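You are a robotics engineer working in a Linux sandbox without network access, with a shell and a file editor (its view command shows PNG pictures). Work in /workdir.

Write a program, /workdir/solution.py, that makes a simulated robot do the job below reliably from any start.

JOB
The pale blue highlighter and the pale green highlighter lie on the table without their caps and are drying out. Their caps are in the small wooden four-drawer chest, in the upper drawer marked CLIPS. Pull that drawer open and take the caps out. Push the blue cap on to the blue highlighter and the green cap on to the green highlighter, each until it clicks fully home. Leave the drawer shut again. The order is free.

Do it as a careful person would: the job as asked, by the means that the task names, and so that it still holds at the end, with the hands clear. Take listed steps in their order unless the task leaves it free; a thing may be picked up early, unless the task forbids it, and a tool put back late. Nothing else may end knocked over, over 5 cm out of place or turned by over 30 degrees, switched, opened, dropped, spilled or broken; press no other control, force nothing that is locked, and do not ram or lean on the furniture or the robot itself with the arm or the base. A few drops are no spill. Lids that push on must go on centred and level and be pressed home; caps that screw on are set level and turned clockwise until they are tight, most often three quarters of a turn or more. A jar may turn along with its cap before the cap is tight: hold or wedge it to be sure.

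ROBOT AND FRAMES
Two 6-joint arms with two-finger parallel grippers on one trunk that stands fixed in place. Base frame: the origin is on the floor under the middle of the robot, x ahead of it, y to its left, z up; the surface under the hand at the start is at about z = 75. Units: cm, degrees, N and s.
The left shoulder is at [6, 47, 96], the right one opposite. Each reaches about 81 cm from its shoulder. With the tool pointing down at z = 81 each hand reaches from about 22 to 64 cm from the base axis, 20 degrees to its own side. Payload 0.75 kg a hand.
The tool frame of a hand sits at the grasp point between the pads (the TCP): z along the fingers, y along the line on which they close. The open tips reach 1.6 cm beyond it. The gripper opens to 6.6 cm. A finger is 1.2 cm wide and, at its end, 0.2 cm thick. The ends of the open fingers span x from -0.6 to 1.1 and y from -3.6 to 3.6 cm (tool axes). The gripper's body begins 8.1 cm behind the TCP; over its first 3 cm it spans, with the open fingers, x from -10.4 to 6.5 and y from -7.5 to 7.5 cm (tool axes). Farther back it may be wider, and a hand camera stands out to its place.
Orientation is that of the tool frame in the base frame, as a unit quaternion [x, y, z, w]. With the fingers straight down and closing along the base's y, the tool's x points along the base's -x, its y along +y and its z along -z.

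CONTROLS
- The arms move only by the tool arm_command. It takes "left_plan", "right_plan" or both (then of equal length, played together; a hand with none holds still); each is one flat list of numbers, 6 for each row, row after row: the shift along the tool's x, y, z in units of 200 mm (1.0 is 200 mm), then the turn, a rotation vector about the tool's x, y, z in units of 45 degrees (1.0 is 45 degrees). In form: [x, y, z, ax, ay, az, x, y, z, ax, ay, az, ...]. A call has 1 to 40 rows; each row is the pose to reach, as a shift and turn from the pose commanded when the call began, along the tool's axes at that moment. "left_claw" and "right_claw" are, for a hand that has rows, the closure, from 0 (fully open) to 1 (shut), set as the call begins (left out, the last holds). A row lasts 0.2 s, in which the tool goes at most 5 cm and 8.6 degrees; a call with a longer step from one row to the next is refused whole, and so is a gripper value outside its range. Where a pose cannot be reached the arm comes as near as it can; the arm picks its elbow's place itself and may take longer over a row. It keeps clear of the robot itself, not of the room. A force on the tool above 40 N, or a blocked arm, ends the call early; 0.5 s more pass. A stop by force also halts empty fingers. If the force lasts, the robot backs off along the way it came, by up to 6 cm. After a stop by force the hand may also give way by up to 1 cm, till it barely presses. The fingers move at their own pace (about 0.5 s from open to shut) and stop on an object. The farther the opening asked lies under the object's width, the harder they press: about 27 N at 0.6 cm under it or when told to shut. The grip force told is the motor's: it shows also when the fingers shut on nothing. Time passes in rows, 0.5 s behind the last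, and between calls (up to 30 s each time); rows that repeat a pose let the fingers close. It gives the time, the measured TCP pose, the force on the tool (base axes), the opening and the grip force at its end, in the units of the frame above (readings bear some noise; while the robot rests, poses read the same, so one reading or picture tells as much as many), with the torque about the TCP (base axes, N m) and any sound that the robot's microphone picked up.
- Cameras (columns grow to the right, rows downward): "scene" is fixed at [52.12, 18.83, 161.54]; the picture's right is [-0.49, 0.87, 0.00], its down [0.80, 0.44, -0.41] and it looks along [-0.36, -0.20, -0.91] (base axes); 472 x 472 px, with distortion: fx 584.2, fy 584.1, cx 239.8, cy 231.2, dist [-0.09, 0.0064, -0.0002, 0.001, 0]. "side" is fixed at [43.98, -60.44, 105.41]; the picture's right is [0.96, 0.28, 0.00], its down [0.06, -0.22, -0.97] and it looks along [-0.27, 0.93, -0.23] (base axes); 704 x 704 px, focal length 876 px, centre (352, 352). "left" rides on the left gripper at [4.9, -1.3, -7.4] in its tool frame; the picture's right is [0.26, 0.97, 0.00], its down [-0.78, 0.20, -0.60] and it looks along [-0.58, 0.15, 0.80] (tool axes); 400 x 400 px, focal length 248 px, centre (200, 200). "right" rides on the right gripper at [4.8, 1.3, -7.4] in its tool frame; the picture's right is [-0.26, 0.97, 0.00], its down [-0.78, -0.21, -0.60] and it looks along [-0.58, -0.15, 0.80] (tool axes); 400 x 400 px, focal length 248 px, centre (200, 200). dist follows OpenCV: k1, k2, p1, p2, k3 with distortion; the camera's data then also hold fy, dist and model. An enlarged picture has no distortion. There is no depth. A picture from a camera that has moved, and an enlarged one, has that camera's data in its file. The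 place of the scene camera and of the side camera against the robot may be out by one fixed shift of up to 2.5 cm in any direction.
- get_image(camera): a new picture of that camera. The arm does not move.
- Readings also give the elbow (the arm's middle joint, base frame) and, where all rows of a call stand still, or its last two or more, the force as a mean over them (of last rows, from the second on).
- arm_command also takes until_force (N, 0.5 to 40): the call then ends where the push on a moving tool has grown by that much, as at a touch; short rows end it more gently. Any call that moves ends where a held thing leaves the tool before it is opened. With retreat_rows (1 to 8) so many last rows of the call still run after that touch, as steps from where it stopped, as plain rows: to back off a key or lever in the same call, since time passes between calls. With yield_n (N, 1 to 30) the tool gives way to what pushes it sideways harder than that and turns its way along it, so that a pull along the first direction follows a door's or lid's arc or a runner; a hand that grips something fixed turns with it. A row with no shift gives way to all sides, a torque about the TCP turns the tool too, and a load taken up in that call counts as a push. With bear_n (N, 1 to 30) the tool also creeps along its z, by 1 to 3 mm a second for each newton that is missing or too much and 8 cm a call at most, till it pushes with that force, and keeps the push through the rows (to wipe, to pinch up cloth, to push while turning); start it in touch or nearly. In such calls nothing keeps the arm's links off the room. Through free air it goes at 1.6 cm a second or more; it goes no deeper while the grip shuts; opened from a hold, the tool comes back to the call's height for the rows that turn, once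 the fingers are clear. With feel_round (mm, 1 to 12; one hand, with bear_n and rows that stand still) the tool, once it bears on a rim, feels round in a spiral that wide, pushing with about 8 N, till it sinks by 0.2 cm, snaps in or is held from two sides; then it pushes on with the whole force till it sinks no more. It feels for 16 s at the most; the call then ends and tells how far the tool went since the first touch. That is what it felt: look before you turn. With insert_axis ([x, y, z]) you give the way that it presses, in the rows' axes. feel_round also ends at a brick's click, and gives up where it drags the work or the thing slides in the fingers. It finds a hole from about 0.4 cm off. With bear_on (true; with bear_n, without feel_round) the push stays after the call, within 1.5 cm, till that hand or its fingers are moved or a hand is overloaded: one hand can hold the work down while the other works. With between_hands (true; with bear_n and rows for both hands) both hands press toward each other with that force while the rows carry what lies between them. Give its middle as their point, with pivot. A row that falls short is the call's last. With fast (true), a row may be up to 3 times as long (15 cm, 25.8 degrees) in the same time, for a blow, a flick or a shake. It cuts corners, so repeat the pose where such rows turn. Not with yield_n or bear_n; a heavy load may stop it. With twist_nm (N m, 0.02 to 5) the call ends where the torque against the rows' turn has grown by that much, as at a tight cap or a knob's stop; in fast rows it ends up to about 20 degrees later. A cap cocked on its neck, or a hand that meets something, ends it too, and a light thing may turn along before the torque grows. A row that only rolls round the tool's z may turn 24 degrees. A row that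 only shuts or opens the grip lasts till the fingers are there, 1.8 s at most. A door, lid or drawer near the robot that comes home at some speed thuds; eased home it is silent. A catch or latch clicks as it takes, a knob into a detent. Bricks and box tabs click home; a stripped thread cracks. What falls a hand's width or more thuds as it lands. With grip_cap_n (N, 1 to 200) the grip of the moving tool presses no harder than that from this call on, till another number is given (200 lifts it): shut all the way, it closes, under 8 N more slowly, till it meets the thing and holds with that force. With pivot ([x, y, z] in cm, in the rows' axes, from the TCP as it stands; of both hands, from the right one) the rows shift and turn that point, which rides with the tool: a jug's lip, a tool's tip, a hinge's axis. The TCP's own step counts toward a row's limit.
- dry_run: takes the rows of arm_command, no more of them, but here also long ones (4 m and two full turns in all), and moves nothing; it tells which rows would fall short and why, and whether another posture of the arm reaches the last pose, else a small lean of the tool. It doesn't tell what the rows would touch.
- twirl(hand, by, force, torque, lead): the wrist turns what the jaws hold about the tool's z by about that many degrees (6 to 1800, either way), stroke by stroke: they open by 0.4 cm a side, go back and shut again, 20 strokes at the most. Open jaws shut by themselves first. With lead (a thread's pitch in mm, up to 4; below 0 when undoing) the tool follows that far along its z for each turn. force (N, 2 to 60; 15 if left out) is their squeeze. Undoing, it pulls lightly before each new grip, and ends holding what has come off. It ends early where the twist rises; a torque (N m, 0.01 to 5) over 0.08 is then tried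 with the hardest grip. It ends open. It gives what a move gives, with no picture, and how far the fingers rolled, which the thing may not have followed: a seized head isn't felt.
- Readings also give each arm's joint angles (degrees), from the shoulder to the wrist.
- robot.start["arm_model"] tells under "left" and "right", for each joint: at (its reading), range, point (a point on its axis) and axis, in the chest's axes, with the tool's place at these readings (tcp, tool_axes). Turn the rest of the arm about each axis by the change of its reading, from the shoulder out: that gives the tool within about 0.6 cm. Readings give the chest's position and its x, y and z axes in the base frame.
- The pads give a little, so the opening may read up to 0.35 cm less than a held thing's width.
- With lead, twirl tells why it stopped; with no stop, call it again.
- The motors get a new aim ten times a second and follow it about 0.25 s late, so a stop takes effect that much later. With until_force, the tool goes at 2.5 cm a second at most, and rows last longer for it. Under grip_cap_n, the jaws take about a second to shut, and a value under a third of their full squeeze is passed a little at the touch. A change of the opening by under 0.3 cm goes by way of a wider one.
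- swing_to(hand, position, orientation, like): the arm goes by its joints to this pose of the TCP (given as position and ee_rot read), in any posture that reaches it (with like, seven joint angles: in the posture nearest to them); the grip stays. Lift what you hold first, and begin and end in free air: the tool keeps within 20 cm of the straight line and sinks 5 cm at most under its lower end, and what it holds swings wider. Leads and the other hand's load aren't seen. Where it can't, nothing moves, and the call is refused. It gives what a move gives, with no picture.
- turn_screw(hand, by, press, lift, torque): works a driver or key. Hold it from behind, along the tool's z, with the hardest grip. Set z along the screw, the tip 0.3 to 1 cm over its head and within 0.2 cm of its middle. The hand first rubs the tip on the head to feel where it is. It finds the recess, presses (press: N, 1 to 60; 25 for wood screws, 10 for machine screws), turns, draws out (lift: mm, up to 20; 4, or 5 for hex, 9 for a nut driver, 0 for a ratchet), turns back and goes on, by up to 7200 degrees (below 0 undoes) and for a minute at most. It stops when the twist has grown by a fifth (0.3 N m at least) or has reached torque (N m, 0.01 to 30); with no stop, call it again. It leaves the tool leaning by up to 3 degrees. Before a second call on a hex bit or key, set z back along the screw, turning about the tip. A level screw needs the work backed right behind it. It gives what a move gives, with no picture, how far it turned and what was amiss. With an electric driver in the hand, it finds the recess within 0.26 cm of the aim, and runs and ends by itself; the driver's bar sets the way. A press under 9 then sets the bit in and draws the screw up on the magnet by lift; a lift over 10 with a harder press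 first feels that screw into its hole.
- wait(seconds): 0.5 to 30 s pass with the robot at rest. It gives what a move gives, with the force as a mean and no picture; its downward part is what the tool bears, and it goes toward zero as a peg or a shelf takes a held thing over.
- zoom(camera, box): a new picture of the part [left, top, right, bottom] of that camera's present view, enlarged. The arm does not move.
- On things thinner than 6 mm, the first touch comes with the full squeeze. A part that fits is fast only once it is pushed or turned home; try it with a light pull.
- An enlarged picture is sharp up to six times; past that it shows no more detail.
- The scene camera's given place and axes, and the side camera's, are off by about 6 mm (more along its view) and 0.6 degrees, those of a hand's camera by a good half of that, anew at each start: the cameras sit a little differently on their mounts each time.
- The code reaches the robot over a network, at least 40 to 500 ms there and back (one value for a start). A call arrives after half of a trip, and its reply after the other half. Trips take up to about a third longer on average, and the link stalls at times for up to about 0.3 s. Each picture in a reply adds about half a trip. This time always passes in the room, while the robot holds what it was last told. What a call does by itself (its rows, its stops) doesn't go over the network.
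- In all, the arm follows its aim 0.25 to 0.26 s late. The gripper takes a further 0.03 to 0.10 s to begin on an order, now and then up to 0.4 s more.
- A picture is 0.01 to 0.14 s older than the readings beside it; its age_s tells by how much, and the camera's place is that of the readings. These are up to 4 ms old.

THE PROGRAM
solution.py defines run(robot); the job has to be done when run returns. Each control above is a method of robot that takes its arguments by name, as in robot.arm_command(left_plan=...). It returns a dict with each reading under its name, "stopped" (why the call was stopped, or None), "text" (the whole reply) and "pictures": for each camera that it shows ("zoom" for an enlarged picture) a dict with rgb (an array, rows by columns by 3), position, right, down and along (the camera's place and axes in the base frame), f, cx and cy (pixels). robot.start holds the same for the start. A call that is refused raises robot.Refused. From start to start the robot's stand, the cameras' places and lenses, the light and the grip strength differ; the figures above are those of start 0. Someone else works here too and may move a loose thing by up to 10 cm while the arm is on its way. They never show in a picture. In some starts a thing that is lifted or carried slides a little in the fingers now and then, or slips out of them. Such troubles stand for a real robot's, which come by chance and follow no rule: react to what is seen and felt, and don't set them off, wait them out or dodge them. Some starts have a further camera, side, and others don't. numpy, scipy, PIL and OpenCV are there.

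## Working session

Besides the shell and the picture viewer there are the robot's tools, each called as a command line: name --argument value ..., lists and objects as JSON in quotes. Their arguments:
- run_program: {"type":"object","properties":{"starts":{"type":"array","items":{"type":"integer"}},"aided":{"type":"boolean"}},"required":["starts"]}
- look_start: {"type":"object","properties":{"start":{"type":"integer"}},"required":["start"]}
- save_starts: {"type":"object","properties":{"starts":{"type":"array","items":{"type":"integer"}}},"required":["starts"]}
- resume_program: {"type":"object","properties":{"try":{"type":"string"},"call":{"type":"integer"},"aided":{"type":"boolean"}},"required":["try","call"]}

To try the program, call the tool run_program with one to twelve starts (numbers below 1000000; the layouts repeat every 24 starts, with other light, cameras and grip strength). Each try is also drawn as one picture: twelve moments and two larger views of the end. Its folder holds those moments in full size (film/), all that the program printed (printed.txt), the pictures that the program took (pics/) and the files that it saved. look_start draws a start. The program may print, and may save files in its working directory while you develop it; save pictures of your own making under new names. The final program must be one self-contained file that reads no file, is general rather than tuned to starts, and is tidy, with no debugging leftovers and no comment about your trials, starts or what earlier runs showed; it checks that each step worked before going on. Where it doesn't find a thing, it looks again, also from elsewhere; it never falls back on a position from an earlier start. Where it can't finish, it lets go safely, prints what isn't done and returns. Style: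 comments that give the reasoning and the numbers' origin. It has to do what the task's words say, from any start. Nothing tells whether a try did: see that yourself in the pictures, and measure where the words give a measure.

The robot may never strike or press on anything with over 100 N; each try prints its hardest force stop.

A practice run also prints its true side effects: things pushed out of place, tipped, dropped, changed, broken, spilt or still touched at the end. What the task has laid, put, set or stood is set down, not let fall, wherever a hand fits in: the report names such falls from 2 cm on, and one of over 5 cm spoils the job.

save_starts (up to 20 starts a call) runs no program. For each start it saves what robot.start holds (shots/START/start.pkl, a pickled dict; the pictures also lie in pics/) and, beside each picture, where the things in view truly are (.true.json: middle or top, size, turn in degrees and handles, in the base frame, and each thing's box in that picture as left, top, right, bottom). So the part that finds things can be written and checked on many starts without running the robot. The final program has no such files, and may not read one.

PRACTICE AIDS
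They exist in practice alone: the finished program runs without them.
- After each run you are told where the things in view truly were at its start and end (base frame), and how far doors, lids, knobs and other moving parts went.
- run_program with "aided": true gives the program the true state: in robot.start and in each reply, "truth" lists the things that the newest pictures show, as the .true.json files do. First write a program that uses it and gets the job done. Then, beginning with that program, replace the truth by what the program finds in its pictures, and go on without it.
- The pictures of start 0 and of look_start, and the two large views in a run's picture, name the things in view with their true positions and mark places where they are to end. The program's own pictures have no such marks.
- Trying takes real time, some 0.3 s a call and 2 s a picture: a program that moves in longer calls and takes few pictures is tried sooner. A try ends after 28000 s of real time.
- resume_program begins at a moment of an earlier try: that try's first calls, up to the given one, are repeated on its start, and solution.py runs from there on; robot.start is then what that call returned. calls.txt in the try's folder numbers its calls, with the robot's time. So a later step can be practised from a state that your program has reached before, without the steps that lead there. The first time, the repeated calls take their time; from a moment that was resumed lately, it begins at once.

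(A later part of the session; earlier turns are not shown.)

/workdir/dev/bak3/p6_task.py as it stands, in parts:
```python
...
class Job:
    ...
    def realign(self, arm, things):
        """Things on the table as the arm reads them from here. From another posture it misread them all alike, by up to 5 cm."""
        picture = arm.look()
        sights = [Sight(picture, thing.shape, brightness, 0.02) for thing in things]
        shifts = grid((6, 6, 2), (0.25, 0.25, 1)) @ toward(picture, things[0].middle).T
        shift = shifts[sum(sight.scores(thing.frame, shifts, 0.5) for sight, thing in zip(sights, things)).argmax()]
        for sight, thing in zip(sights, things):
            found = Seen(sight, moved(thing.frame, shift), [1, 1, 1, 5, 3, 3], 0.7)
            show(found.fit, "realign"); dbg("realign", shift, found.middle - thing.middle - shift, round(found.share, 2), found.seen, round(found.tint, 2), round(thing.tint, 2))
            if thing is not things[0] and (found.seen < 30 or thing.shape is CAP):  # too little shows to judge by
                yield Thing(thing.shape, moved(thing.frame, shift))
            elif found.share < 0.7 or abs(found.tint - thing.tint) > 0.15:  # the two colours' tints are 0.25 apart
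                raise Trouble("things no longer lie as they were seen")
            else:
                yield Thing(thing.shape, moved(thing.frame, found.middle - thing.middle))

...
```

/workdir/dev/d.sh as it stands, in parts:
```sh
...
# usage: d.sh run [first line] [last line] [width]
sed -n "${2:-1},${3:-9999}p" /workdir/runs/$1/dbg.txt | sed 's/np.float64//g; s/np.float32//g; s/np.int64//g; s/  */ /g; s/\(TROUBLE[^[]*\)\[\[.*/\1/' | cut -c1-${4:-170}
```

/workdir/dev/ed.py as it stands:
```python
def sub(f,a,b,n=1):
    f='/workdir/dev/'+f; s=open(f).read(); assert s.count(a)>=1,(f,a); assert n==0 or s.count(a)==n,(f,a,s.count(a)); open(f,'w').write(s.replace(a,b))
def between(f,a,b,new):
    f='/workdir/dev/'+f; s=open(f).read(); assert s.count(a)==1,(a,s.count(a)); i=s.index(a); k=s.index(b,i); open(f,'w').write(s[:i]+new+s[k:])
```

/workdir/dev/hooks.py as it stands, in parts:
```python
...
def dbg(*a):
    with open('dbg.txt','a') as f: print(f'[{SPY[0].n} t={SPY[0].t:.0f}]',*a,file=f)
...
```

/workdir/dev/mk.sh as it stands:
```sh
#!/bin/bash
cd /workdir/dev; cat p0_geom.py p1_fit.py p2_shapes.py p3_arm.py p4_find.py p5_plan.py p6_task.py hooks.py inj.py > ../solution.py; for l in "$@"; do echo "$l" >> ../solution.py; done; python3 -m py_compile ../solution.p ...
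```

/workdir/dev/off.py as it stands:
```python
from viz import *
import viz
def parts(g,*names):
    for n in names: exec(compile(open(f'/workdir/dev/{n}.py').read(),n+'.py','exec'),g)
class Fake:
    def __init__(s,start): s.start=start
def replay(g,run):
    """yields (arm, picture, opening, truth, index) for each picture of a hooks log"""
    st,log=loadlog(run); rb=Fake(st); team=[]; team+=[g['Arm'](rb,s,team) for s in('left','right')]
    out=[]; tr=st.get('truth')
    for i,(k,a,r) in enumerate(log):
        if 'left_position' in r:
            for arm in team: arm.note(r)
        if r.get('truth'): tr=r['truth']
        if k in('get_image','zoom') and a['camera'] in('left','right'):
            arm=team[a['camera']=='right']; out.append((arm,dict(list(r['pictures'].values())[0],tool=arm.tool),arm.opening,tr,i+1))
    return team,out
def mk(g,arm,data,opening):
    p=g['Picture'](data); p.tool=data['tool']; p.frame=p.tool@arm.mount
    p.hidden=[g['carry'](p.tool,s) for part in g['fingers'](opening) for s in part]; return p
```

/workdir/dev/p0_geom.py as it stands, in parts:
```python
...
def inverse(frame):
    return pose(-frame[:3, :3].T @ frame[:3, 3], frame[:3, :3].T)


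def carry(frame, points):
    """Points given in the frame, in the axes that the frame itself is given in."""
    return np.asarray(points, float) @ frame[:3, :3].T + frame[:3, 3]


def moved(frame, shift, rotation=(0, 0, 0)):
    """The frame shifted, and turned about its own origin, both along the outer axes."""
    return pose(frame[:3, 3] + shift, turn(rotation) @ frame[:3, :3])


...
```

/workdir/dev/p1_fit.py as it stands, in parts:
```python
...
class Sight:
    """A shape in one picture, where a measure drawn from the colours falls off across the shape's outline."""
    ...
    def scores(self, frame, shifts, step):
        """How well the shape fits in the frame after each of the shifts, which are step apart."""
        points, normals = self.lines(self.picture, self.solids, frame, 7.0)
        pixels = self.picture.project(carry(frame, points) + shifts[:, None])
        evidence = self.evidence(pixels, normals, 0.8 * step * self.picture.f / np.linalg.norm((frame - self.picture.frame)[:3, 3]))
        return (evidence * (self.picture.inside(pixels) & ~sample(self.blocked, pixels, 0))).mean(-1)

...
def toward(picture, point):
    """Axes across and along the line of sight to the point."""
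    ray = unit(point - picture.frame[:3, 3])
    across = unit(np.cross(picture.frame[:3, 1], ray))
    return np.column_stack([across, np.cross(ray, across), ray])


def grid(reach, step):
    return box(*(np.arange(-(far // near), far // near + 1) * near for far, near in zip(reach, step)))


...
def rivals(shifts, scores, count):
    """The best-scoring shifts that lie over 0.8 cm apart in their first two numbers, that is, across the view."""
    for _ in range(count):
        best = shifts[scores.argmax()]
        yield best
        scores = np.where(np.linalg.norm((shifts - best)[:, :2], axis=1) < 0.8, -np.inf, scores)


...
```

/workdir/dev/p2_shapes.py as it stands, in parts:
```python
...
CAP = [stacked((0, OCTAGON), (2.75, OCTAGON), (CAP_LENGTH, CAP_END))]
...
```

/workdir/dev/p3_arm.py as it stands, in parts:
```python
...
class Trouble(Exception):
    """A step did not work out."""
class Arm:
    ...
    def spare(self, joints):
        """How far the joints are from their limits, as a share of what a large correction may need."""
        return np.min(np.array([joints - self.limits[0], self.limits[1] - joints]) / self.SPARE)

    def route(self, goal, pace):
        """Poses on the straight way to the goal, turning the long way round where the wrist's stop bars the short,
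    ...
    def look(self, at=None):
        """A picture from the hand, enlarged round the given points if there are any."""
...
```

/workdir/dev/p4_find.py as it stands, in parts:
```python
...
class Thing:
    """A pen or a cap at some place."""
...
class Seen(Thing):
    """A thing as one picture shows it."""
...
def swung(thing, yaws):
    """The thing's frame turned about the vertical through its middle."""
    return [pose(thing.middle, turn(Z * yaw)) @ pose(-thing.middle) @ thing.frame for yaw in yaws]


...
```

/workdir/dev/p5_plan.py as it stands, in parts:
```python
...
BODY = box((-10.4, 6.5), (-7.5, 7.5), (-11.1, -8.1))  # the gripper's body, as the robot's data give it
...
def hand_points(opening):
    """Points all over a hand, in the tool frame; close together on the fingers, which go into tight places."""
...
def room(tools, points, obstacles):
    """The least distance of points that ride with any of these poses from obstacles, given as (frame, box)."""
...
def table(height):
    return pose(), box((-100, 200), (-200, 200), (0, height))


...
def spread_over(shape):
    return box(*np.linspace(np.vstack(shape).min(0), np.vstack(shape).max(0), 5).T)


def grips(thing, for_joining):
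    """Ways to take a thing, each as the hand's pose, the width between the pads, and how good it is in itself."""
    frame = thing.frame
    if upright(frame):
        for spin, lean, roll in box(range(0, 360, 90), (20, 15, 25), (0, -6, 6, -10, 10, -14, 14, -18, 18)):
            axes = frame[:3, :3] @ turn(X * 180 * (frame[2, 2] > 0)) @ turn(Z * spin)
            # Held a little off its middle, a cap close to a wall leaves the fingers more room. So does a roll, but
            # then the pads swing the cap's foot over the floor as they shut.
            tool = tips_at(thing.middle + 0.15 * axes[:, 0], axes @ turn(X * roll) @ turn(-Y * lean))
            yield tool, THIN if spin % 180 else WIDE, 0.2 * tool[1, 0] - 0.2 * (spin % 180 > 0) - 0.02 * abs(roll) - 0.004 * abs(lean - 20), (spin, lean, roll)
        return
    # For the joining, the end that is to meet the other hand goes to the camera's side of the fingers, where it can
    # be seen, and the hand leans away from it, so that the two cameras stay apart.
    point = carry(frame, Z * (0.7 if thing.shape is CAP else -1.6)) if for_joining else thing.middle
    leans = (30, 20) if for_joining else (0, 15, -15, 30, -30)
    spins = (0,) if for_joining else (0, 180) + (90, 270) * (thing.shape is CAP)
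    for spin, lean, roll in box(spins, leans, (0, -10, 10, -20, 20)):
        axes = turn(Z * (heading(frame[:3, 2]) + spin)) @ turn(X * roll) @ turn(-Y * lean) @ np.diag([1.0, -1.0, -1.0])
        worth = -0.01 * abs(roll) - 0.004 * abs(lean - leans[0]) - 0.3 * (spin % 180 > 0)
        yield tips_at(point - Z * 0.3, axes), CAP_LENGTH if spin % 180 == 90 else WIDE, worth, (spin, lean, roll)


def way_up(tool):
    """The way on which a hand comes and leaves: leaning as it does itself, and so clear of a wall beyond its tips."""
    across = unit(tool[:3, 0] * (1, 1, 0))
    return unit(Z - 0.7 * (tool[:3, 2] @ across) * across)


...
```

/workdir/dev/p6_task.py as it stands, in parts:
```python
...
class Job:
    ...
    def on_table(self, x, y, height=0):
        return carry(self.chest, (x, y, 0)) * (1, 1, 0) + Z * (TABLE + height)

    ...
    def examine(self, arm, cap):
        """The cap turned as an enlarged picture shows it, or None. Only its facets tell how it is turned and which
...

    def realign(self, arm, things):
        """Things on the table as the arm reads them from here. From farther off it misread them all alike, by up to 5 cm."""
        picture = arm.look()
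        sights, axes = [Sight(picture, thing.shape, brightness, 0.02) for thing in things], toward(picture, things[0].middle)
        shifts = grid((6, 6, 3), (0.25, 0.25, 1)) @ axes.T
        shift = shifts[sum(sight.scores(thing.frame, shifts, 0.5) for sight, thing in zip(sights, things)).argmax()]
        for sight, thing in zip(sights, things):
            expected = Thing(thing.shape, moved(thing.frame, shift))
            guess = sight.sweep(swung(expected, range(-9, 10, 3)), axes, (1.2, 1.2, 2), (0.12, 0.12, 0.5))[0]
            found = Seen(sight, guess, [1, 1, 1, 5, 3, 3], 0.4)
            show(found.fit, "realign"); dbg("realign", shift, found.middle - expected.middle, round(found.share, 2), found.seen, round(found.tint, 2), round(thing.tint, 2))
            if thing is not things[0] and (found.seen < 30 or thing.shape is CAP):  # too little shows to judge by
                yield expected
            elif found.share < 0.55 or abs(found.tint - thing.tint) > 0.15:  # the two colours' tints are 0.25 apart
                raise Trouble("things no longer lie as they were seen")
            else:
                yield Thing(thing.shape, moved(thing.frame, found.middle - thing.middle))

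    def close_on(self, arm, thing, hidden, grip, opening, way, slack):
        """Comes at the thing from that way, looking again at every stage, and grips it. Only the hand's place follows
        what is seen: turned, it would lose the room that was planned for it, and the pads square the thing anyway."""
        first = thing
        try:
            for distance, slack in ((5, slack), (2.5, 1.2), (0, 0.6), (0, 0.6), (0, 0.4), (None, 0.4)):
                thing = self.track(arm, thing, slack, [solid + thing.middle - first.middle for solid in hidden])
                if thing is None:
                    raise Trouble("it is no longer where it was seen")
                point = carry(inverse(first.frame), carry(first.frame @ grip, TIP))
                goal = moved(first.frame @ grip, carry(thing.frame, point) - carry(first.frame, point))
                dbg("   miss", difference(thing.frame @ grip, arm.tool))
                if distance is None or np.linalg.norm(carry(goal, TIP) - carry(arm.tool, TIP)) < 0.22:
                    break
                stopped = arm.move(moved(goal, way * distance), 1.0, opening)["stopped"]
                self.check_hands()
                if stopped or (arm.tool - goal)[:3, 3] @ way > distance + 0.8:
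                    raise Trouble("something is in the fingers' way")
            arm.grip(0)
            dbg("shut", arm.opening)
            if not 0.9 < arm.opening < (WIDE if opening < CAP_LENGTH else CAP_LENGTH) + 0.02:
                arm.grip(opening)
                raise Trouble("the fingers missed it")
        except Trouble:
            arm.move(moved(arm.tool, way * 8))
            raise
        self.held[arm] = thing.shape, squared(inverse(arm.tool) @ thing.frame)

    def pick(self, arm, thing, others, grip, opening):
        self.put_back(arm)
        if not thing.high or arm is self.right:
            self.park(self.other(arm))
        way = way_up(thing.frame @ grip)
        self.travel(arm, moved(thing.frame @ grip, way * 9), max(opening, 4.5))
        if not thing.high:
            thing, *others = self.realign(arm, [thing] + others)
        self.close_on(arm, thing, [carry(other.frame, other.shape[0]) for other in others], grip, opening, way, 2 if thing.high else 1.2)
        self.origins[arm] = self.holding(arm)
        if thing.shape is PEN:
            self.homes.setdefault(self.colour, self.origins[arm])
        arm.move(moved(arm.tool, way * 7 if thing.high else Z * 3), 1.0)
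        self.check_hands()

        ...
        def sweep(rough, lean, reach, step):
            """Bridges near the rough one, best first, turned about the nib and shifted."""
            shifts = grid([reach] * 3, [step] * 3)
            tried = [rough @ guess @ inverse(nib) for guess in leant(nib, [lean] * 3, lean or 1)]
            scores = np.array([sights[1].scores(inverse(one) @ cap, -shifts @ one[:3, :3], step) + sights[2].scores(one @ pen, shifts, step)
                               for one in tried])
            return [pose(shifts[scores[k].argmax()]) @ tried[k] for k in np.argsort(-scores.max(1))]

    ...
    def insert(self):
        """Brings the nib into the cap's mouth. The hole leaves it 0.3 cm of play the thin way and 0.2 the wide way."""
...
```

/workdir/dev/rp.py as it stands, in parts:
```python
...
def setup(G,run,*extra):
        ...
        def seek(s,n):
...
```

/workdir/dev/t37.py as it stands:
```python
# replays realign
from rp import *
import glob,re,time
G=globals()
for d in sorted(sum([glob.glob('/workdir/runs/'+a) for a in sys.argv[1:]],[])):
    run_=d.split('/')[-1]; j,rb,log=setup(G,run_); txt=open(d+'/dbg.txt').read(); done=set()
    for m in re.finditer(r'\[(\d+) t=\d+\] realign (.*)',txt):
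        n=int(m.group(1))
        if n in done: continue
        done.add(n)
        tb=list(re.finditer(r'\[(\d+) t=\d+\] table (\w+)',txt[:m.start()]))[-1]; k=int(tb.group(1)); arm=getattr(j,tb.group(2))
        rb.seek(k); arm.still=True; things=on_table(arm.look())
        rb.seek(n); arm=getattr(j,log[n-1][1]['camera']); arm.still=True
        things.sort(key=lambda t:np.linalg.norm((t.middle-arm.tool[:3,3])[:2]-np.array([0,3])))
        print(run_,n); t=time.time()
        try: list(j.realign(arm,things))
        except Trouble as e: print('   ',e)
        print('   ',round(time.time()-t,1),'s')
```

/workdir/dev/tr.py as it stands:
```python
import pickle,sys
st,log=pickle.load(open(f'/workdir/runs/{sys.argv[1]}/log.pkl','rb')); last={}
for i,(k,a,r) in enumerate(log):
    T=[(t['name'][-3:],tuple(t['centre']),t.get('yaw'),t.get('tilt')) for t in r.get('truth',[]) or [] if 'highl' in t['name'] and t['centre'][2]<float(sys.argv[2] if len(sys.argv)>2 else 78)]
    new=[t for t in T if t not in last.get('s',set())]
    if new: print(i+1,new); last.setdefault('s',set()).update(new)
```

View /workdir/pics/m.png

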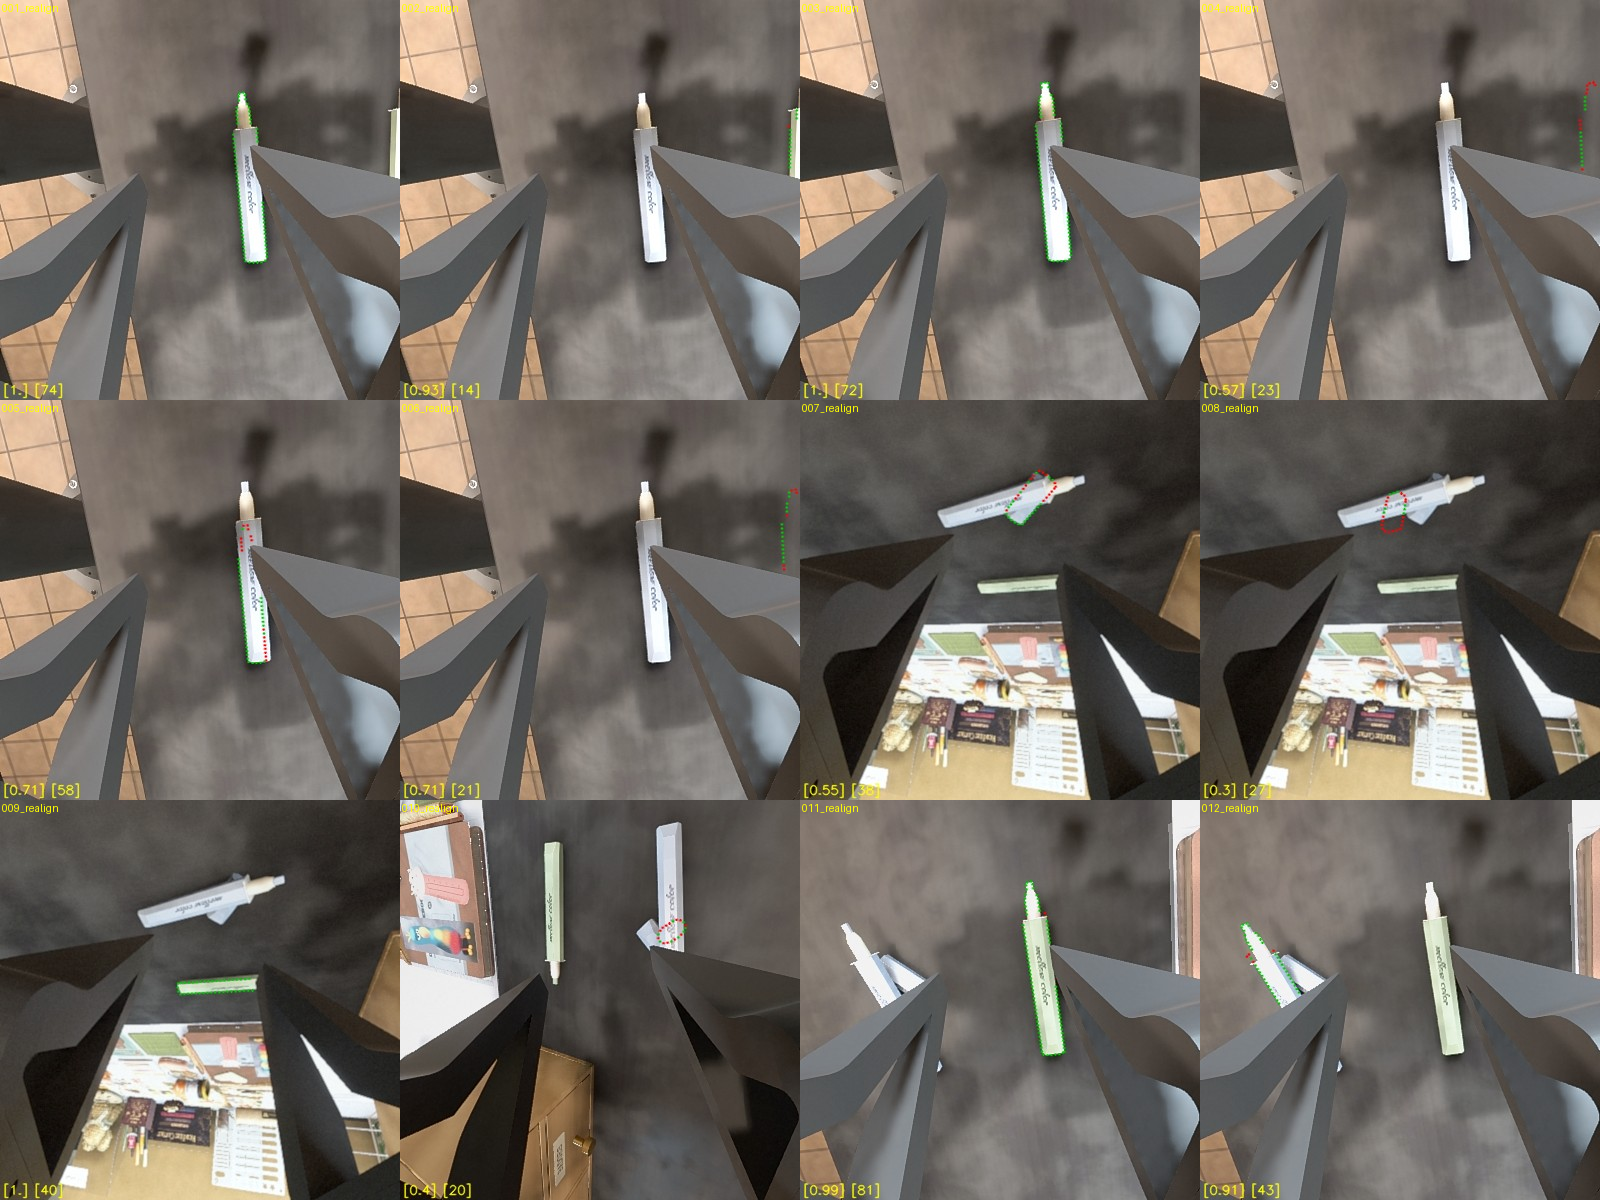

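```bash
cd /workdir/dev; cat > /tmp/e.py <<'EOF'
import sys; sys.path.insert(0,'/workdir/dev')
from ed import *
sub('p6_task.py','shifts = grid((6, 6, 3), (0.25, 0.25, 1)) @ axes.T','shifts = grid((6, 6, 0), (0.25, 0.25, 1)) @ axes.T')
sub('p6_task.py','axes, (1.2, 1.2, 2), (0.12, 0.12, 0.5))[0]','toward(picture, expected.middle), (1.2, 1.2, 2.5), (0.12, 0.12, 0.5))[0]')
sub('p6_task.py','''        sights, axes = [Sight(picture, thing.shape, brightness, 0.02) for thing in things], toward(picture, things[0].middle)
''','''        sights = [Sight(picture, thing.shape, brightness, 0.02) for thing in things]
''')
sub('p6_task.py','(0.25, 0.25, 1)) @ axes.T\n        shift =','(0.25, 0.25, 1)) @ toward(picture, things[0].middle).T\n        shift =')
EOF
python3 /tmp/e.py; python3 t37.py '028_start*' 2>&1 | grep -v ' s$' | cut -c1-130
```

```text
028_start1 49
49 realign [-0.29 1.08 0.1 ] [0.3 0.07 0.61] 1.0 87 0.04 0.14
49 realign [-0.29 1.08 0.1 ] [ 1.22 1.15 -2.52] 0.87 71 -0.09 -0.15
028_start1 116
116 realign [ 0.26 0.43 -0.01] [-0.11 -0.25 0.66] 1.0 43 0.11 0.13
116 realign [ 0.26 0.43 -0.01] [-0.2 -0.13 0.07] 1.0 72 -0.1 -0.15
116 realign [ 0.26 0.43 -0.01] [ 0.06 -0.07 0.25] 1.0 74 0.05 0.09
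028_start1 152
152 realign [0.13 0.21 0.02] [-0.15 -0.2 0.47] 1.0 42 0.14 0.15
152 realign [0.13 0.21 0.02] [-0.06 -0.04 0.22] 1.0 89 -0.13 -0.15
152 realign [0.13 0.21 0.02] [-2.24 1.65 -2.08] 1.0 40 0.11 0.1
028_start1 200
200 realign [-0.04 1.03 0.09] [ 0.08 -0.06 0.53] 1.0 86 0.02 0.09
200 realign [-0.04 1.03 0.09] [ 1.18 0.9 -2.57] 0.9 70 -0.09 -0.15
028_start1 296
296 realign [0.14 0.73 0.05] [-0.04 -0.06 0.53] 1.0 87 -0.09 -0.15
296 realign [0.14 0.73 0.05] [-1.43 0.82 -2.2 ] 0.99 67 0.06 0.11
028_start13 48
48 realign [ 1.67 -2.48 -0.34] [0.17 0.34 1.05] 1.0 77 0.1 0.11
48 realign [ 1.67 -2.48 -0.34] [ 1.15 -0.15 -2.39] 0.52 31 -0.13 -0.17
    things no longer lie as they were seen
028_start13 56
56 realign [ 1.57 -3.75 -0.54] [0.35 1.59 1.21] 1.0 77 0.07 0.1
56 realign [ 1.57 -3.75 -0.54] [ 0.91 1.1 -1.35] 0.78 23 -0.13 -0.18
028_start13 190
190 realign [0.2 0.86 0.17] [ 0.24 -0.05 0.37] 1.0 39 0.07 0.11
028_start13 229
229 realign [ 0.23 -2.66 -0.34] [ 0.37 -0.15 0.93] 1.0 31 0.03 0.01
229 realign [ 0.23 -2.66 -0.34] [-0.15 0.73 -0.17] 1.0 41 0.1 0.08
229 realign [ 0.23 -2.66 -0.34] [-2.28 1.7 1.02] 0.0 0 nan -0.15
028_start13 268
268 realign [ 1.86 -2.55 -0.42] [-0.06 0.61 1.16] 0.99 87 0.07 0.1
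268 realign [ 1.86 -2.55 -0.42] [ 1.27 0.57 -2.38] 0.85 34 -0.17 -0.16
028_start13 372
372 realign [ 1.46 -1.21 -0.22] [ 0.1 -0.49 0.97] 1.0 81 -0.12 -0.16
372 realign [ 1.46 -1.21 -0.22] [-1.02 1.21 -1.31] 0.96 53 -0.0 0.11
028_start2 48
48 realign [ 1.95 -4.36 -0.49] [0.22 1.32 0.09] 0.8 66 0.06 0.07
48 realign [ 1.95 -4.36 -0.49] [ 0.78 1.1 -1.48] 1.0 15 -0.24 -0.18
028_start2 56
56 realign [ 1.82 -4.84 -0.54] [ 0.2 0.85 -2.51] 0.59 59 0.06 0.08
56 realign [ 1.82 -4.84 -0.54] [-0.81 1.31 -0.83] 0.48 25 -0.05 -0.18
028_start2 64
64 realign [ 1.67 -6.35 -0.7 ] [ 0.19 0.75 -2.2 ] 0.42 62 0.05 0.07
    things no longer lie as they were seen
028_start2 239
239 realign [ 1.14 -1.42 0.7 ] [-0.36 0.05 -0.08] 0.59 37 0.05 0.05
239 realign [ 1.14 -1.42 0.7 ] [-0.73 -0.33 -1.1 ] 0.23 30 0.04 0.02
239 realign [ 1.14 -1.42 0.7 ] [ 2.25 -1.01 -1.96] 1.0 40 -0.16 -0.09
028_start2 307
307 realign [-1.31 -1.9 -0.95] [ 0.55 -1.19 1.86] 0.5 16 0.03 0.01
    things no longer lie as they were seen
028_start2 587
587 realign [ 1.35 -2.47 -0.27] [0.28 0.66 1.3 ] 0.99 81 -0.15 -0.18
587 realign [ 1.35 -2.47 -0.27] [0.79 1.15 1.82] 0.9 40 0.03 0.08
028_start3 48
48 realign [-0.36 -0.42 -0.02] [0.06 0.04 0.38] 0.98 85 0.06 0.07
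48 realign [-0.36 -0.42 -0.02] [ 0.02 0.09 -0.05] 0.98 63 -0.17 -0.2
028_start3 61
61 realign [-0.22 -0.97 -0.06] [0.06 0. 0.32] 0.99 87 0.05 0.06
61 realign [-0.22 -0.97 -0.06] [ 1.17 0.54 -2.27] 1.0 19 -0.23 -0.19
028_start3 151
151 realign [-0.24 -0.06 0.01] [ 0. 0.01 -0.43] 0.87 30 0.16 0.17
151 realign [-0.24 -0.06 0.01] [-0.2 1.86 1.59] 0.76 21 0.03 0.04
151 realign [-0.24 -0.06 0.01] [ 0.3 -1.89 -1.1 ] 0.86 7 -0.11 -0.13
028_start3 170
170 realign [-0.23 -0.97 -0.06] [ 0.09 -0.11 0.32] 1.0 84 0.06 0.08
170 realign [-0.23 -0.97 -0.06] [ 1.25 0.54 -2.2 ] 0.82 28 -0.22 -0.19
028_start3 251
251 realign [-0.12 -0.48 -0.04] [-0.06 0.17 0.02] 1.0 86 -0.17 -0.19
251 realign [-0.12 -0.48 -0.04] [-0.08 1.55 1.41] 0.07 14 -0.04 0.05
028_start3 271
271 realign [-0.37 -0.42 -0.02] [ 0.1 0.07 -0.16] 1.0 87 -0.18 -0.18
271 realign [-0.37 -0.42 -0.02] [2.26 1.38 1. ] 0.08 24 -0.05 0.07
028_start4 48
48 realign [-0.79 -0.08 0.03] [ 0.06 -0.24 0.23] 1.0 83 0.08 0.04
48 realign [-0.79 -0.08 0.03] [ 0.19 0.08 -0.22] 1.0 55 -0.16 -0.17
028_start4 207
207 realign [-0.6 -0.37 -0.01] [-0.08 0.08 -0.03] 1.0 86 -0.15 -0.16
207 realign [-0.6 -0.37 -0.01] [-1.53 1.01 -2.65] 0.95 41 0.05 0.03
```

```bash
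cd /workdir/dev; cat > /tmp/e.py <<'EOF'
import sys; sys.path.insert(0,'/workdir/dev')
from ed import *
between('p6_task.py','    def realign(self, arm, things):','    def close_on(', '''    def misreading(self, arm, thing):
        """How far a thing on the table lies from where the arm read it from farther off: 6 degrees make 4 cm there."""
        sight = Sight(arm.look(), thing.shape, brightness, 0.02)
        shifts, axes, tried = grid((6, 6, 0), (0.25, 0.25, 1)), toward(sight.picture, thing.middle), []
        for shift in rivals(shifts, sight.scores(thing.frame, shifts @ axes.T, 0.5), 4):
            near = Thing(thing.shape, moved(thing.frame, axes @ shift))
            guess = sight.sweep(swung(near, range(-9, 10, 3)), toward(sight.picture, near.middle), (1.2, 1.2, 2), (0.12, 0.12, 0.5))[0]
            tried.append(Seen(sight, guess, [1, 1, 1, 5, 3, 3], 0.4))
        dbg("realign", [(found.middle - thing.middle, round(found.share, 2), found.seen, round(found.tint - thing.tint, 2)) for found in tried])
        tried = [found for found in tried if found.share > 0.75 and abs(found.tint - thing.tint) < 0.15]  # the colours are 0.25 apart
        if not tried:
            raise Trouble("it no longer lies as it was seen")
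        return max(tried, key=lambda found: found.seen * (found.share - 0.6)).middle - thing.middle

''')
sub('p6_task.py','''            thing, *others = self.realign(arm, [thing] + others)
''','''            shift = self.misreading(arm, thing)
            thing, *others = (Thing(each.shape, moved(each.frame, shift)) for each in [thing] + others)
''')
sub('t37.py','list(j.realign(arm,things))','print("    ->",j.misreading(arm,things[0]))')
EOF
python3 /tmp/e.py; python3 t37.py '028_start*' 2>&1 | grep -v ' s$' | sed 's/np.float[0-9]*//g; s/np.int64//g; s/array//g; s/[(),]//g' | cut -c1-200
```

```text
028_start1 49
49 realign [[0.01 1.15 0.71] 1.0 87 -0.1 [0.01 1.15 0.71] 1.0 87 -0.1 [0.01 1.15 0.72] 1.0 87 -0.1 [0.01 1.14 0.67] 1.0 86 -0.1]
    -> [0.01 1.15 0.71]
028_start1 116
116 realign [[0.15 0.18 0.65] 1.0 43 -0.02 [0.15 0.18 0.56] 1.0 43 -0.02 [0.15 0.18 0.51] 1.0 42 -0.02 [-6.72 2.38 0.45] 0.78 40 -0.07]
    -> [0.15 0.18 0.65]
028_start1 152
152 realign [[-0.02 0.01 0.51] 1.0 42 -0.01 [-4.71 -1.62 -0.26] 0.86 36 -0.27 [-4.66 -1.6  -0.08] 0.86 36 -0.27 [-4.8  3.85 0.03] 0.78 41 -0.28]
    -> [-0.02  0.01  0.51]
028_start1 200
200 realign [[0.03 0.97 0.61] 1.0 86 -0.07 [0.03 0.97 0.62] 1.0 86 -0.07 [0.03 0.97 0.61] 1.0 87 -0.07 [0.03 0.96 0.55] 1.0 86 -0.07]
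    -> [0.03 0.97 0.61]
028_start1 296
296 realign [[0.11 0.67 0.59] 1.0 87 0.06 [0.11 0.67 0.59] 1.0 87 0.06 [0.11 0.67 0.58] 1.0 87 0.06 [0.1  0.67 0.52] 1.0 86 0.06]
    -> [0.11 0.67 0.59]
028_start13 48
48 realign [[ 1.84 -2.14 0.71] 1.0 77 -0.01 [ 1.84 -2.13 0.73] 1.0 77 -0.01 [ 1.84 -2.14 0.72] 1.0 76 -0.01 [ 1.6  -4.3  0.64] 0.7 79 -0.04]
    -> [ 1.84 -2.14  0.71]
028_start13 56
56 realign [[ 1.92 -2.12 0.78] 1.0 77 -0.03 [ 1.92 -2.16 0.68] 1.0 77 -0.03 [ 1.69 -4.15 -0.06] 0.7 74 -0.04 [ 1.92 -2.15 0.7 ] 1.0 77 -0.03]
    -> [ 1.92 -2.12  0.78]
028_start13 190
190 realign [[0.43 0.81 0.54] 1.0 39 -0.04 [0.44 0.83 0.46] 1.0 39 -0.03 [0.44 0.84 0.4 ] 1.0 39 -0.03 [-1.5  0.11 -2.05] 0.43 35 -0.07]
    -> [0.43 0.81 0.54]
028_start13 229
229 realign [[ 0.61 -2.81 0.59] 1.0 31 0.03 [ 0.6  -2.81 0.57] 1.0 31 0.03 [ 6.33 -2.21 -1.49] 0.52 42 0.04 [ 0.61 -2.81 0.61] 1.0 31 0.03]
    -> [ 0.61 -2.81  0.59]
028_start13 268
268 realign [[ 1.8  -1.94 0.74] 0.99 87 -0.03 [ 1.8  -1.94 0.75] 0.99 87 -0.03 [ 1.79 -1.95 0.71] 0.99 87 -0.03 [ 1.82 -1.04 0.6 ] 0.77 86 -0.03]
    -> [ 1.8  -1.94  0.74]
028_start13 372
372 realign [[ 1.55 -1.7  0.75] 1.0 81 0.05 [ 1.55 -1.7  0.75] 1.0 81 0.05 [ 1.55 -1.71 0.72] 1.0 79 0.05 [ 1.55 -1.69 0.75] 1.0 80 0.05]
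    -> [ 1.55 -1.7   0.75]
028_start2 48
48 realign [[ 2.17 -3.04 -0.4 ] 0.8 66 -0.02 [ 2.21 -2.57 0.82] 1.0 75 -0.03 [ 1.93 -4.67 0.21] 0.61 70 -0.02 [ 1.84 -5.76 -1.29] 0.49 63 -0.02]
    -> [ 2.21 -2.57  0.82]
028_start2 56
56 realign [[ 2.02 -4.  -3.05] 0.59 59 -0.01 [ 1.67 -6.16 -0.17] 0.52 66 -0.05 [ 2.16 -2.44 0.78] 1.0 75 -0.04 [ 2.16 -2.43 0.79] 1.0 75 -0.04]
    -> [ 2.16 -2.44  0.78]
028_start2 64
64 realign [[ 1.86 -5.6  -2.9 ] 0.42 62 -0.02 [ 1.89 -5.12 -1.46] 0.46 65 -0.02 [ 2.2  -2.58 0.69] 1.0 78 -0.03 [ 2.2  -2.57 0.71] 1.0 78 -0.03]
    -> [ 2.2  -2.58  0.69]
028_start2 239
239 realign [[ 1.21 -1.53 0.05] 0.58 36 0.01 [ 0.82 -1.39 0.56] 0.57 37 0.0 [ 1.15 -1.51 0.14] 0.58 36 0.0 [1.45 3.22 3.13] 0.47 45 -0.13]
    it no longer lies as it was seen
028_start2 307
307 realign [[-0.13 -5.11 -3.93] 0.55 20 0.03 [-0.08 -4.91 -4.15] 0.4 20 0.03 [ 0.48 -3.8  -1.23] 0.54 24 0.06 [ 0.31 -3.88 -0.57] 0.54 24 0.06]
    it no longer lies as it was seen
028_start2 587
587 realign [[ 1.63 -1.82 1.03] 0.99 81 0.03 [ 1.63 -1.82 1.02] 0.99 81 0.03 [ 1.63 -1.82 1.03] 0.99 81 0.03 [ 1.3  -3.59 -0.94] 0.49 79 0.04]
    -> [ 1.63 -1.82  1.03]
028_start3 48
48 realign [[-0.31 -0.38 0.36] 0.98 85 -0.01 [-0.31 -0.41 0.3 ] 0.99 85 -0.01 [-0.31 -0.39 0.35] 0.98 85 -0.01 [-0.32 -0.42 0.18] 1.0 82 -0.01]
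    -> [-0.31 -0.41  0.3 ]
028_start3 61
61 realign [[-0.15 -0.97 0.27] 0.99 86 -0.01 [-0.15 -0.97 0.26] 0.99 87 -0.01 [-0.16 -1.01 0.14] 1.0 86 -0.01 [-0.16 -1.01 0.11] 1.0 85 -0.01]
    -> [-0.16 -1.01  0.14]
028_start3 151
151 realign [[-0.24 -0.03 -0.4 ] 0.87 30 -0.01 [-0.27 0.21 0.12] 0.87 30 -0.02 [-0.26 0.09 -0.12] 0.93 30 -0.02 [-0.31 0.53 1.05] 0.81 32 -0.04]
    -> [-0.26  0.09 -0.12]
028_start3 170
170 realign [[-0.14 -1.08 0.25] 1.0 84 -0.02 [-0.14 -1.08 0.26] 0.99 84 -0.02 [-0.14 -1.09 0.23] 1.0 83 -0.02 [-0.16 -1.11 0.11] 1.0 83 -0.02]
    -> [-0.14 -1.08  0.25]
028_start3 251
251 realign [[-0.19 -0.31 -0.02] 1.0 86 0.02 [-0.18 -0.3  0.01] 1.0 85 0.02 [-0.18 -0.3  0.01] 1.0 85 0.02 [-0.19 -0.3  -0.07] 1.0 85 0.02]
    -> [-0.19 -0.31 -0.02]
028_start3 271
271 realign [[-0.27 -0.35 -0.18] 1.0 87 0.01 [-0.27 -0.35 -0.17] 1.0 88 0.01 [-0.27 -0.35 -0.17] 1.0 88 0.01 [-0.23 0.53 -0.09] 0.75 91 0.01]
    -> [-0.27 -0.35 -0.17]
028_start4 48
48 realign [[-0.73 -0.32 0.26] 1.0 83 0.05 [-0.73 -0.32 0.26] 1.0 83 0.05 [-0.73 -0.32 0.26] 1.0 83 0.05 [-0.72 -0.32 0.3 ] 1.0 82 0.05]
    -> [-0.73 -0.32  0.26]
028_start4 207
207 realign [[-0.68 -0.3  -0.04] 1.0 86 0.01 [-0.68 -0.3  -0.04] 1.0 86 0.01 [-0.68 -0.3  -0.04] 1.0 86 0.01 [-0.68 -0.3  -0.12] 1.0 84 0.01]
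    -> [-0.68 -0.3  -0.04]
```

```bash
cd /workdir/dev; sed -i 's/shifts @ axes.T, 0.5), 4):/shifts @ axes.T, 0.5), 8):/' p6_task.py; grep -n "table\|examine\|TROUBLE" ../runs/028_start4/dbg.txt | sed 's/  */ /g' | cut -c1-150 | sed -n 1,22p; python3 tr.py 028_start4 | tail -5 | cut -c1-200; grep chest ../runs/028_start4/dbg.txt | tail -1
```

```text
15:[45 t=53] table right 4 False [43.91 -8.52 75.99] [0. 1. 0.] 0.96 49 -0.17
16:[45 t=53] table right 4 False [33.93 -8.42 75.73] [0. 1. 0.] 0.98 45 0.04
34:[65 t=76] examine [ 0.11 -0.11 -0.38] [-0.05 -0.02 1. ] 90 [0.9 0.91 0.58 0.53 0.52 0.52 0.42 0.42 0.89]
53:[88 t=116] TROUBLE (practice drop) greet
55:[91 t=125] TROUBLE it slipped out of the left hand [[28.9, -16.1, 86.9, -91.0, 52], [43.0, -9.4, 75.6, -90.0, 90], [35.1, 6.8, 85.0, -91.0, 0], [29
61:[108 t=152] table right 4 False [34.11 -7.61 75.94] [ 0.02 1. -0.01] 1.0 46 0.08
62:[108 t=152] table right 1 True [37.2 5.13 76.84] [ 0. -0. 1.] 0.8 15 -0.01
63:[108 t=152] table right 1 True [30.68 7.92 76.77] [-0. -0. 1.] 0.73 15 0.05
65:[111 t=158] table right 4 False [34.41 -8.33 75.96] [ 0.01 1. -0. ] 0.98 49 0.06
67:[114 t=163] table right 4 False [43.84 -8.46 75.97] [ 0. 1. -0.] 0.96 49 -0.15
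68:[114 t=163] table right 4 False [34.34 -8.08 75.7 ] [0.01 1. 0. ] 1.0 45 0.03
69:[114 t=163] table right 1 True [30.91 7.61 76.77] [-0.01 -0.01 1. ] 0.85 20 0.08
70:[115 t=163] examine [-0.04 0.03 0.57] [-0.02 -0.02 1. ] 132 [0.44 0.5 0.36 0.45 0.32 0.44 0.41 0.5 0.45]
72:[118 t=169] table right 4 False [43.96 -8.65 75.85] [0. 1. 0.01] 1.0 47 -0.13
86:[148 t=219] table left 4 False [33.23 -7.48 75.55] [0.06 1. 0.03] 1.0 19 0.05
87:[148 t=219] table left 4 False [42.52 -8.74 75.6 ] [0.02 1. 0.04] 1.0 19 -0.06
88:[148 t=219] table left 1 True [30.05 8.14 75.57] [-0.59 0.81 0.01] 1.0 18 0.08
89:[148 t=219] table left 1 True [48.32 18.56 75.68] [ 0.1 0.99 -0. ] 0.83 24 -0.18
90:[149 t=219] examine [ 0.04 -0.36 -0.77] [ 0.59 -0.81 -0.01] 67 [0.77 0.75 0.66 0.7 0.94 0.75 0.66 0.78]
92:[149 t=219] TROUBLE there is no room for the fingers [[33.5, -9.1, 75.6, -91.0, 90], [43.0, -9.4, 75.6, -90.0, 90], [29.6, 7.3, 75.6, 100.0, 90]]
94:[154 t=239] table right 4 False [34.09 -7.58 76.06] [ 0.01 1. -0.01] 1.0 46 0.05
95:[154 t=239] table right 1 True [30.08 8.89 75.62] [-0.62 0.79 -0. ] 1.0 24 0.01
324 [('ter', (42.9, -9.7, 76.1), -42.0, 87), ('cap', (42.9, -4.4, 76.4), 95.0, 87)]
325 [('ter', (42.9, -9.6, 75.8), -38.0, 88), ('cap', (43.0, -4.3, 76.0), 91.0, 88)]
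326 [('ter', (43.0, -9.5, 75.6), -2.0, 90), ('cap', (43.1, -4.1, 75.6), -1.0, 90)]
327 [('ter', (43.0, -9.4, 75.6), -1.0, 90), ('cap', (43.2, -4.1, 75.6), -3.0, 90)]
328 [('cap', (43.2, -4.1, 75.6), -1.0, 90)]
[351 t=632] chest [39.46 16.72 75.24  1.46 -2.08 -5.02] -0.01 0.95
```

```bash
cd /workdir/dev; cat > t38.py <<'EOF'
from rp import *
import time
G=globals(); j,rb,log=setup(G,'028_start4'); rb.seek(148); j.left.still=True
things=on_table(j.left.look()); cap=[t for t in things if t.shape is CAP and t.share>.9][0]; others=[t for t in things if t is not cap and t.share>.9]
cap=j.examine(j.left,cap); print(carry(inverse(j.chest),cap.middle),j.out)
for arm in j.team:
  obstacles=j.obstacles()+[o.bounds for o in others]+[table(carry(cap.frame,np.vstack(CAP))[:,2].min()-.65)]
  for tool,width,worth,what in grips(cap,False):
    if what[2]==0:
        free=room([moved(tool, way_up(tool) * up) for up in (0, 1.5, 3, 6)], hand_points(width+.9), obstacles)
        r=arm.route(tool,5.0)
        print(arm.side,what,round(free,2),round(room([tool],spread_over([BODY]),j.obstacles()),1),None if r is None else (round(arm.spare(r[1][-1][0]),2),r[1][-1][0].round()))
print(j.left.limits)
EOF
python3 t38.py
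```

```text
149 examine [ 0.04 -0.36 -0.77] [ 0.59 -0.81 -0.01] 67 [0.77 0.75 0.66 0.7 0.94 0.75 0.66 0.78]
[-8.86 -8.95  0.9 ] 0.0070498132858514235
left (np.float64(0.0), np.float64(0.0), np.float64(0.0)) -1.26 -1.2 None
left (np.float64(0.0), np.float64(15.0), np.float64(0.0)) -0.77 -0.6 None
left (np.float64(0.0), np.float64(-15.0), np.float64(0.0)) -2.19 -2.2 None
left (np.float64(0.0), np.float64(30.0), np.float64(0.0)) -2.39 -1.8 (np.float64(1.5), array([ 60.,  28., 121., -80.,   3., -95.]))
left (np.float64(0.0), np.float64(-30.0), np.float64(0.0)) -2.39 -2.4 None
left (np.float64(180.0), np.float64(0.0), np.float64(0.0)) -2.11 -1.6 (np.float64(1.68), array([58., 38., 92.,  0., 50.,  4.]))
left (np.float64(180.0), np.float64(15.0), np.float64(0.0)) -2.07 -1.8 (np.float64(1.02), array([58., 48., 74.,  1., 73.,  4.]))
left (np.float64(180.0), np.float64(-15.0), np.float64(0.0)) -2.42 -2.4 (np.float64(1.93), array([ 59.,  31., 107.,  -3.,  27.,   8.]))
left (np.float64(180.0), np.float64(30.0), np.float64(0.0)) -2.16 -2.4 (np.float64(0.13), array([57., 61., 52.,  2., 97.,  3.]))
left (np.float64(180.0), np.float64(-30.0), np.float64(0.0)) -0.26 -0.3 None
left (np.float64(90.0), np.float64(0.0), np.float64(0.0)) -1.1 -1.1 (np.float64(1.72), array([ 59.,  37.,  93.,  -0.,  50., -85.]))
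left (np.float64(90.0), np.float64(15.0), np.float64(0.0)) -1.96 -2.0 (np.float64(1.57), array([ 66.,  39.,  91., -18.,  54., -67.]))
left (np.float64(90.0), np.float64(-15.0), np.float64(0.0)) -3.35 -3.3 (np.float64(1.68), array([  52.,   38.,   94.,   19.,   51., -105.]))
left (np.float64(90.0), np.float64(30.0), np.float64(0.0)) -3.96 -3.6 (np.float64(1.25), array([ 72.,  44.,  87., -32.,  63., -54.]))
left (np.float64(90.0), np.float64(-30.0), np.float64(0.0)) -5.55 -5.1 (np.float64(1.46), array([  45.,   41.,   92.,   36.,   57., -121.]))
left (np.float64(270.0), np.float64(0.0), np.float64(0.0)) -4.6 -4.6 (np.float64(1.73), array([58., 37., 93.,  0., 50., 94.]))
left (np.float64(270.0), np.float64(15.0), np.float64(0.0)) -6.51 -6.4 (np.float64(1.66), array([51., 38., 94., 20., 51., 74.]))
left (np.float64(270.0), np.float64(-15.0), np.float64(0.0)) -2.47 -2.5 (np.float64(1.6), array([ 65.,  39.,  91., -18.,  54., 112.]))
left (np.float64(270.0), np.float64(30.0), np.float64(0.0)) -6.83 -5.5 (np.float64(1.42), array([44., 42., 92., 36., 58., 58.]))
left (np.float64(270.0), np.float64(-30.0), np.float64(0.0)) -0.93 -0.3 (np.float64(1.31), array([ 71.,  43.,  87., -32.,  63., 126.]))
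right (np.float64(0.0), np.float64(0.0), np.float64(0.0)) -1.26 -1.2 None
right (np.float64(0.0), np.float64(15.0), np.float64(0.0)) -0.77 -0.6 None
right (np.float64(0.0), np.float64(-15.0), np.float64(0.0)) -2.19 -2.2 (np.float64(0.12), array([ 62.,  61.,  46.,  15.,  67., -70.]))
right (np.float64(0.0), np.float64(30.0), np.float64(0.0)) -2.39 -1.8 None
right (np.float64(0.0), np.float64(-30.0), np.float64(0.0)) -2.39 -2.4 (np.float64(0.35), array([ 57.,  58.,  58.,  33.,  58., -86.]))
right (np.float64(180.0), np.float64(0.0), np.float64(0.0)) -2.11 -1.6 None
right (np.float64(180.0), np.float64(15.0), np.float64(0.0)) -2.07 -1.8 (np.float64(0.18), array([ 61.,  60.,  49.,  15.,  65., 109.]))
right (np.float64(180.0), np.float64(-15.0), np.float64(0.0)) -2.42 -2.4 None
right (np.float64(180.0), np.float64(30.0), np.float64(0.0)) -2.16 -2.4 (np.float64(0.36), array([56., 58., 59., 34., 57., 93.]))
right (np.float64(180.0), np.float64(-30.0), np.float64(0.0)) -0.26 -0.3 None
right (np.float64(90.0), np.float64(0.0), np.float64(0.0)) -1.1 -1.1 None
right (np.float64(90.0), np.float64(15.0), np.float64(0.0)) -1.96 -2.0 (np.float64(0.58), array([  70.,   54.,   61.,  -10.,   53., -141.]))
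right (np.float64(90.0), np.float64(-15.0), np.float64(0.0)) -3.35 -3.3 None
right (np.float64(90.0), np.float64(30.0), np.float64(0.0)) -3.96 -3.6 (np.float64(0.95), array([  73.,   49.,   77.,  -32.,   34., -120.]))
right (np.float64(90.0), np.float64(-30.0), np.float64(0.0)) -5.55 -5.1 None
right (np.float64(270.0), np.float64(0.0), np.float64(0.0)) -4.6 -4.6 None
right (np.float64(270.0), np.float64(15.0), np.float64(0.0)) -6.51 -6.4 None
right (np.float64(270.0), np.float64(-15.0), np.float64(0.0)) -2.47 -2.5 (np.float64(0.48), array([ 69.,  56.,  57., -10.,  55.,  38.]))
right (np.float64(270.0), np.float64(30.0), np.float64(0.0)) -6.83 -5.5 None
right (np.float64(270.0), np.float64(-30.0), np.float64(0.0)) -0.93 -0.3 (np.float64(0.92), array([ 72.,  49.,  75., -31.,  35.,  58.]))
[[-168.  -97.   21. -168.  -98. -168.]
 [ 168.   63.  171.  168.  119.  168.]]
```

```bash
cd /workdir/dev; sed -i 's/else (0, 15, -15, 30, -30)$/else (0, 15, -15, 30, -30, 42, -42)/' p5_plan.py; cat >> t38.py <<'EOF'
for arm in j.team:
  for tool,width,worth,what in grips(cap,False):
    free=room([moved(tool, way_up(tool) * up) for up in (0, 1.5, 3, 6)], hand_points(width+.9), obstacles)
    if free>0:
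        r=arm.route(tool,5.0)
        print('OK',arm.side,np.array(what),round(free,2),round(room([tool],spread_over([BODY]),j.obstacles()),1),None if r is None else (round(arm.spare(r[1][-1][0]),2),r[1][-1][0].round()))
EOF
python3 t38.py | grep OK
```

```text
OK left [180.   0. -20.] 0.52 0.8 (np.float64(1.46), array([ 67.,  41.,  89., -23.,  57.,  27.]))
OK left [180.  15. -20.] 0.4 0.1 (np.float64(0.81), array([ 65.,  51.,  70., -16.,  79.,  20.]))
OK right [180.   0. -20.] 0.52 0.8 (np.float64(0.74), array([ 70.,  52.,  66., -15.,  46., 133.]))
OK right [180.  15. -20.] 0.4 0.1 (np.float64(1.0), array([ 65.,  48.,  76.,   8.,  31., 110.]))
```

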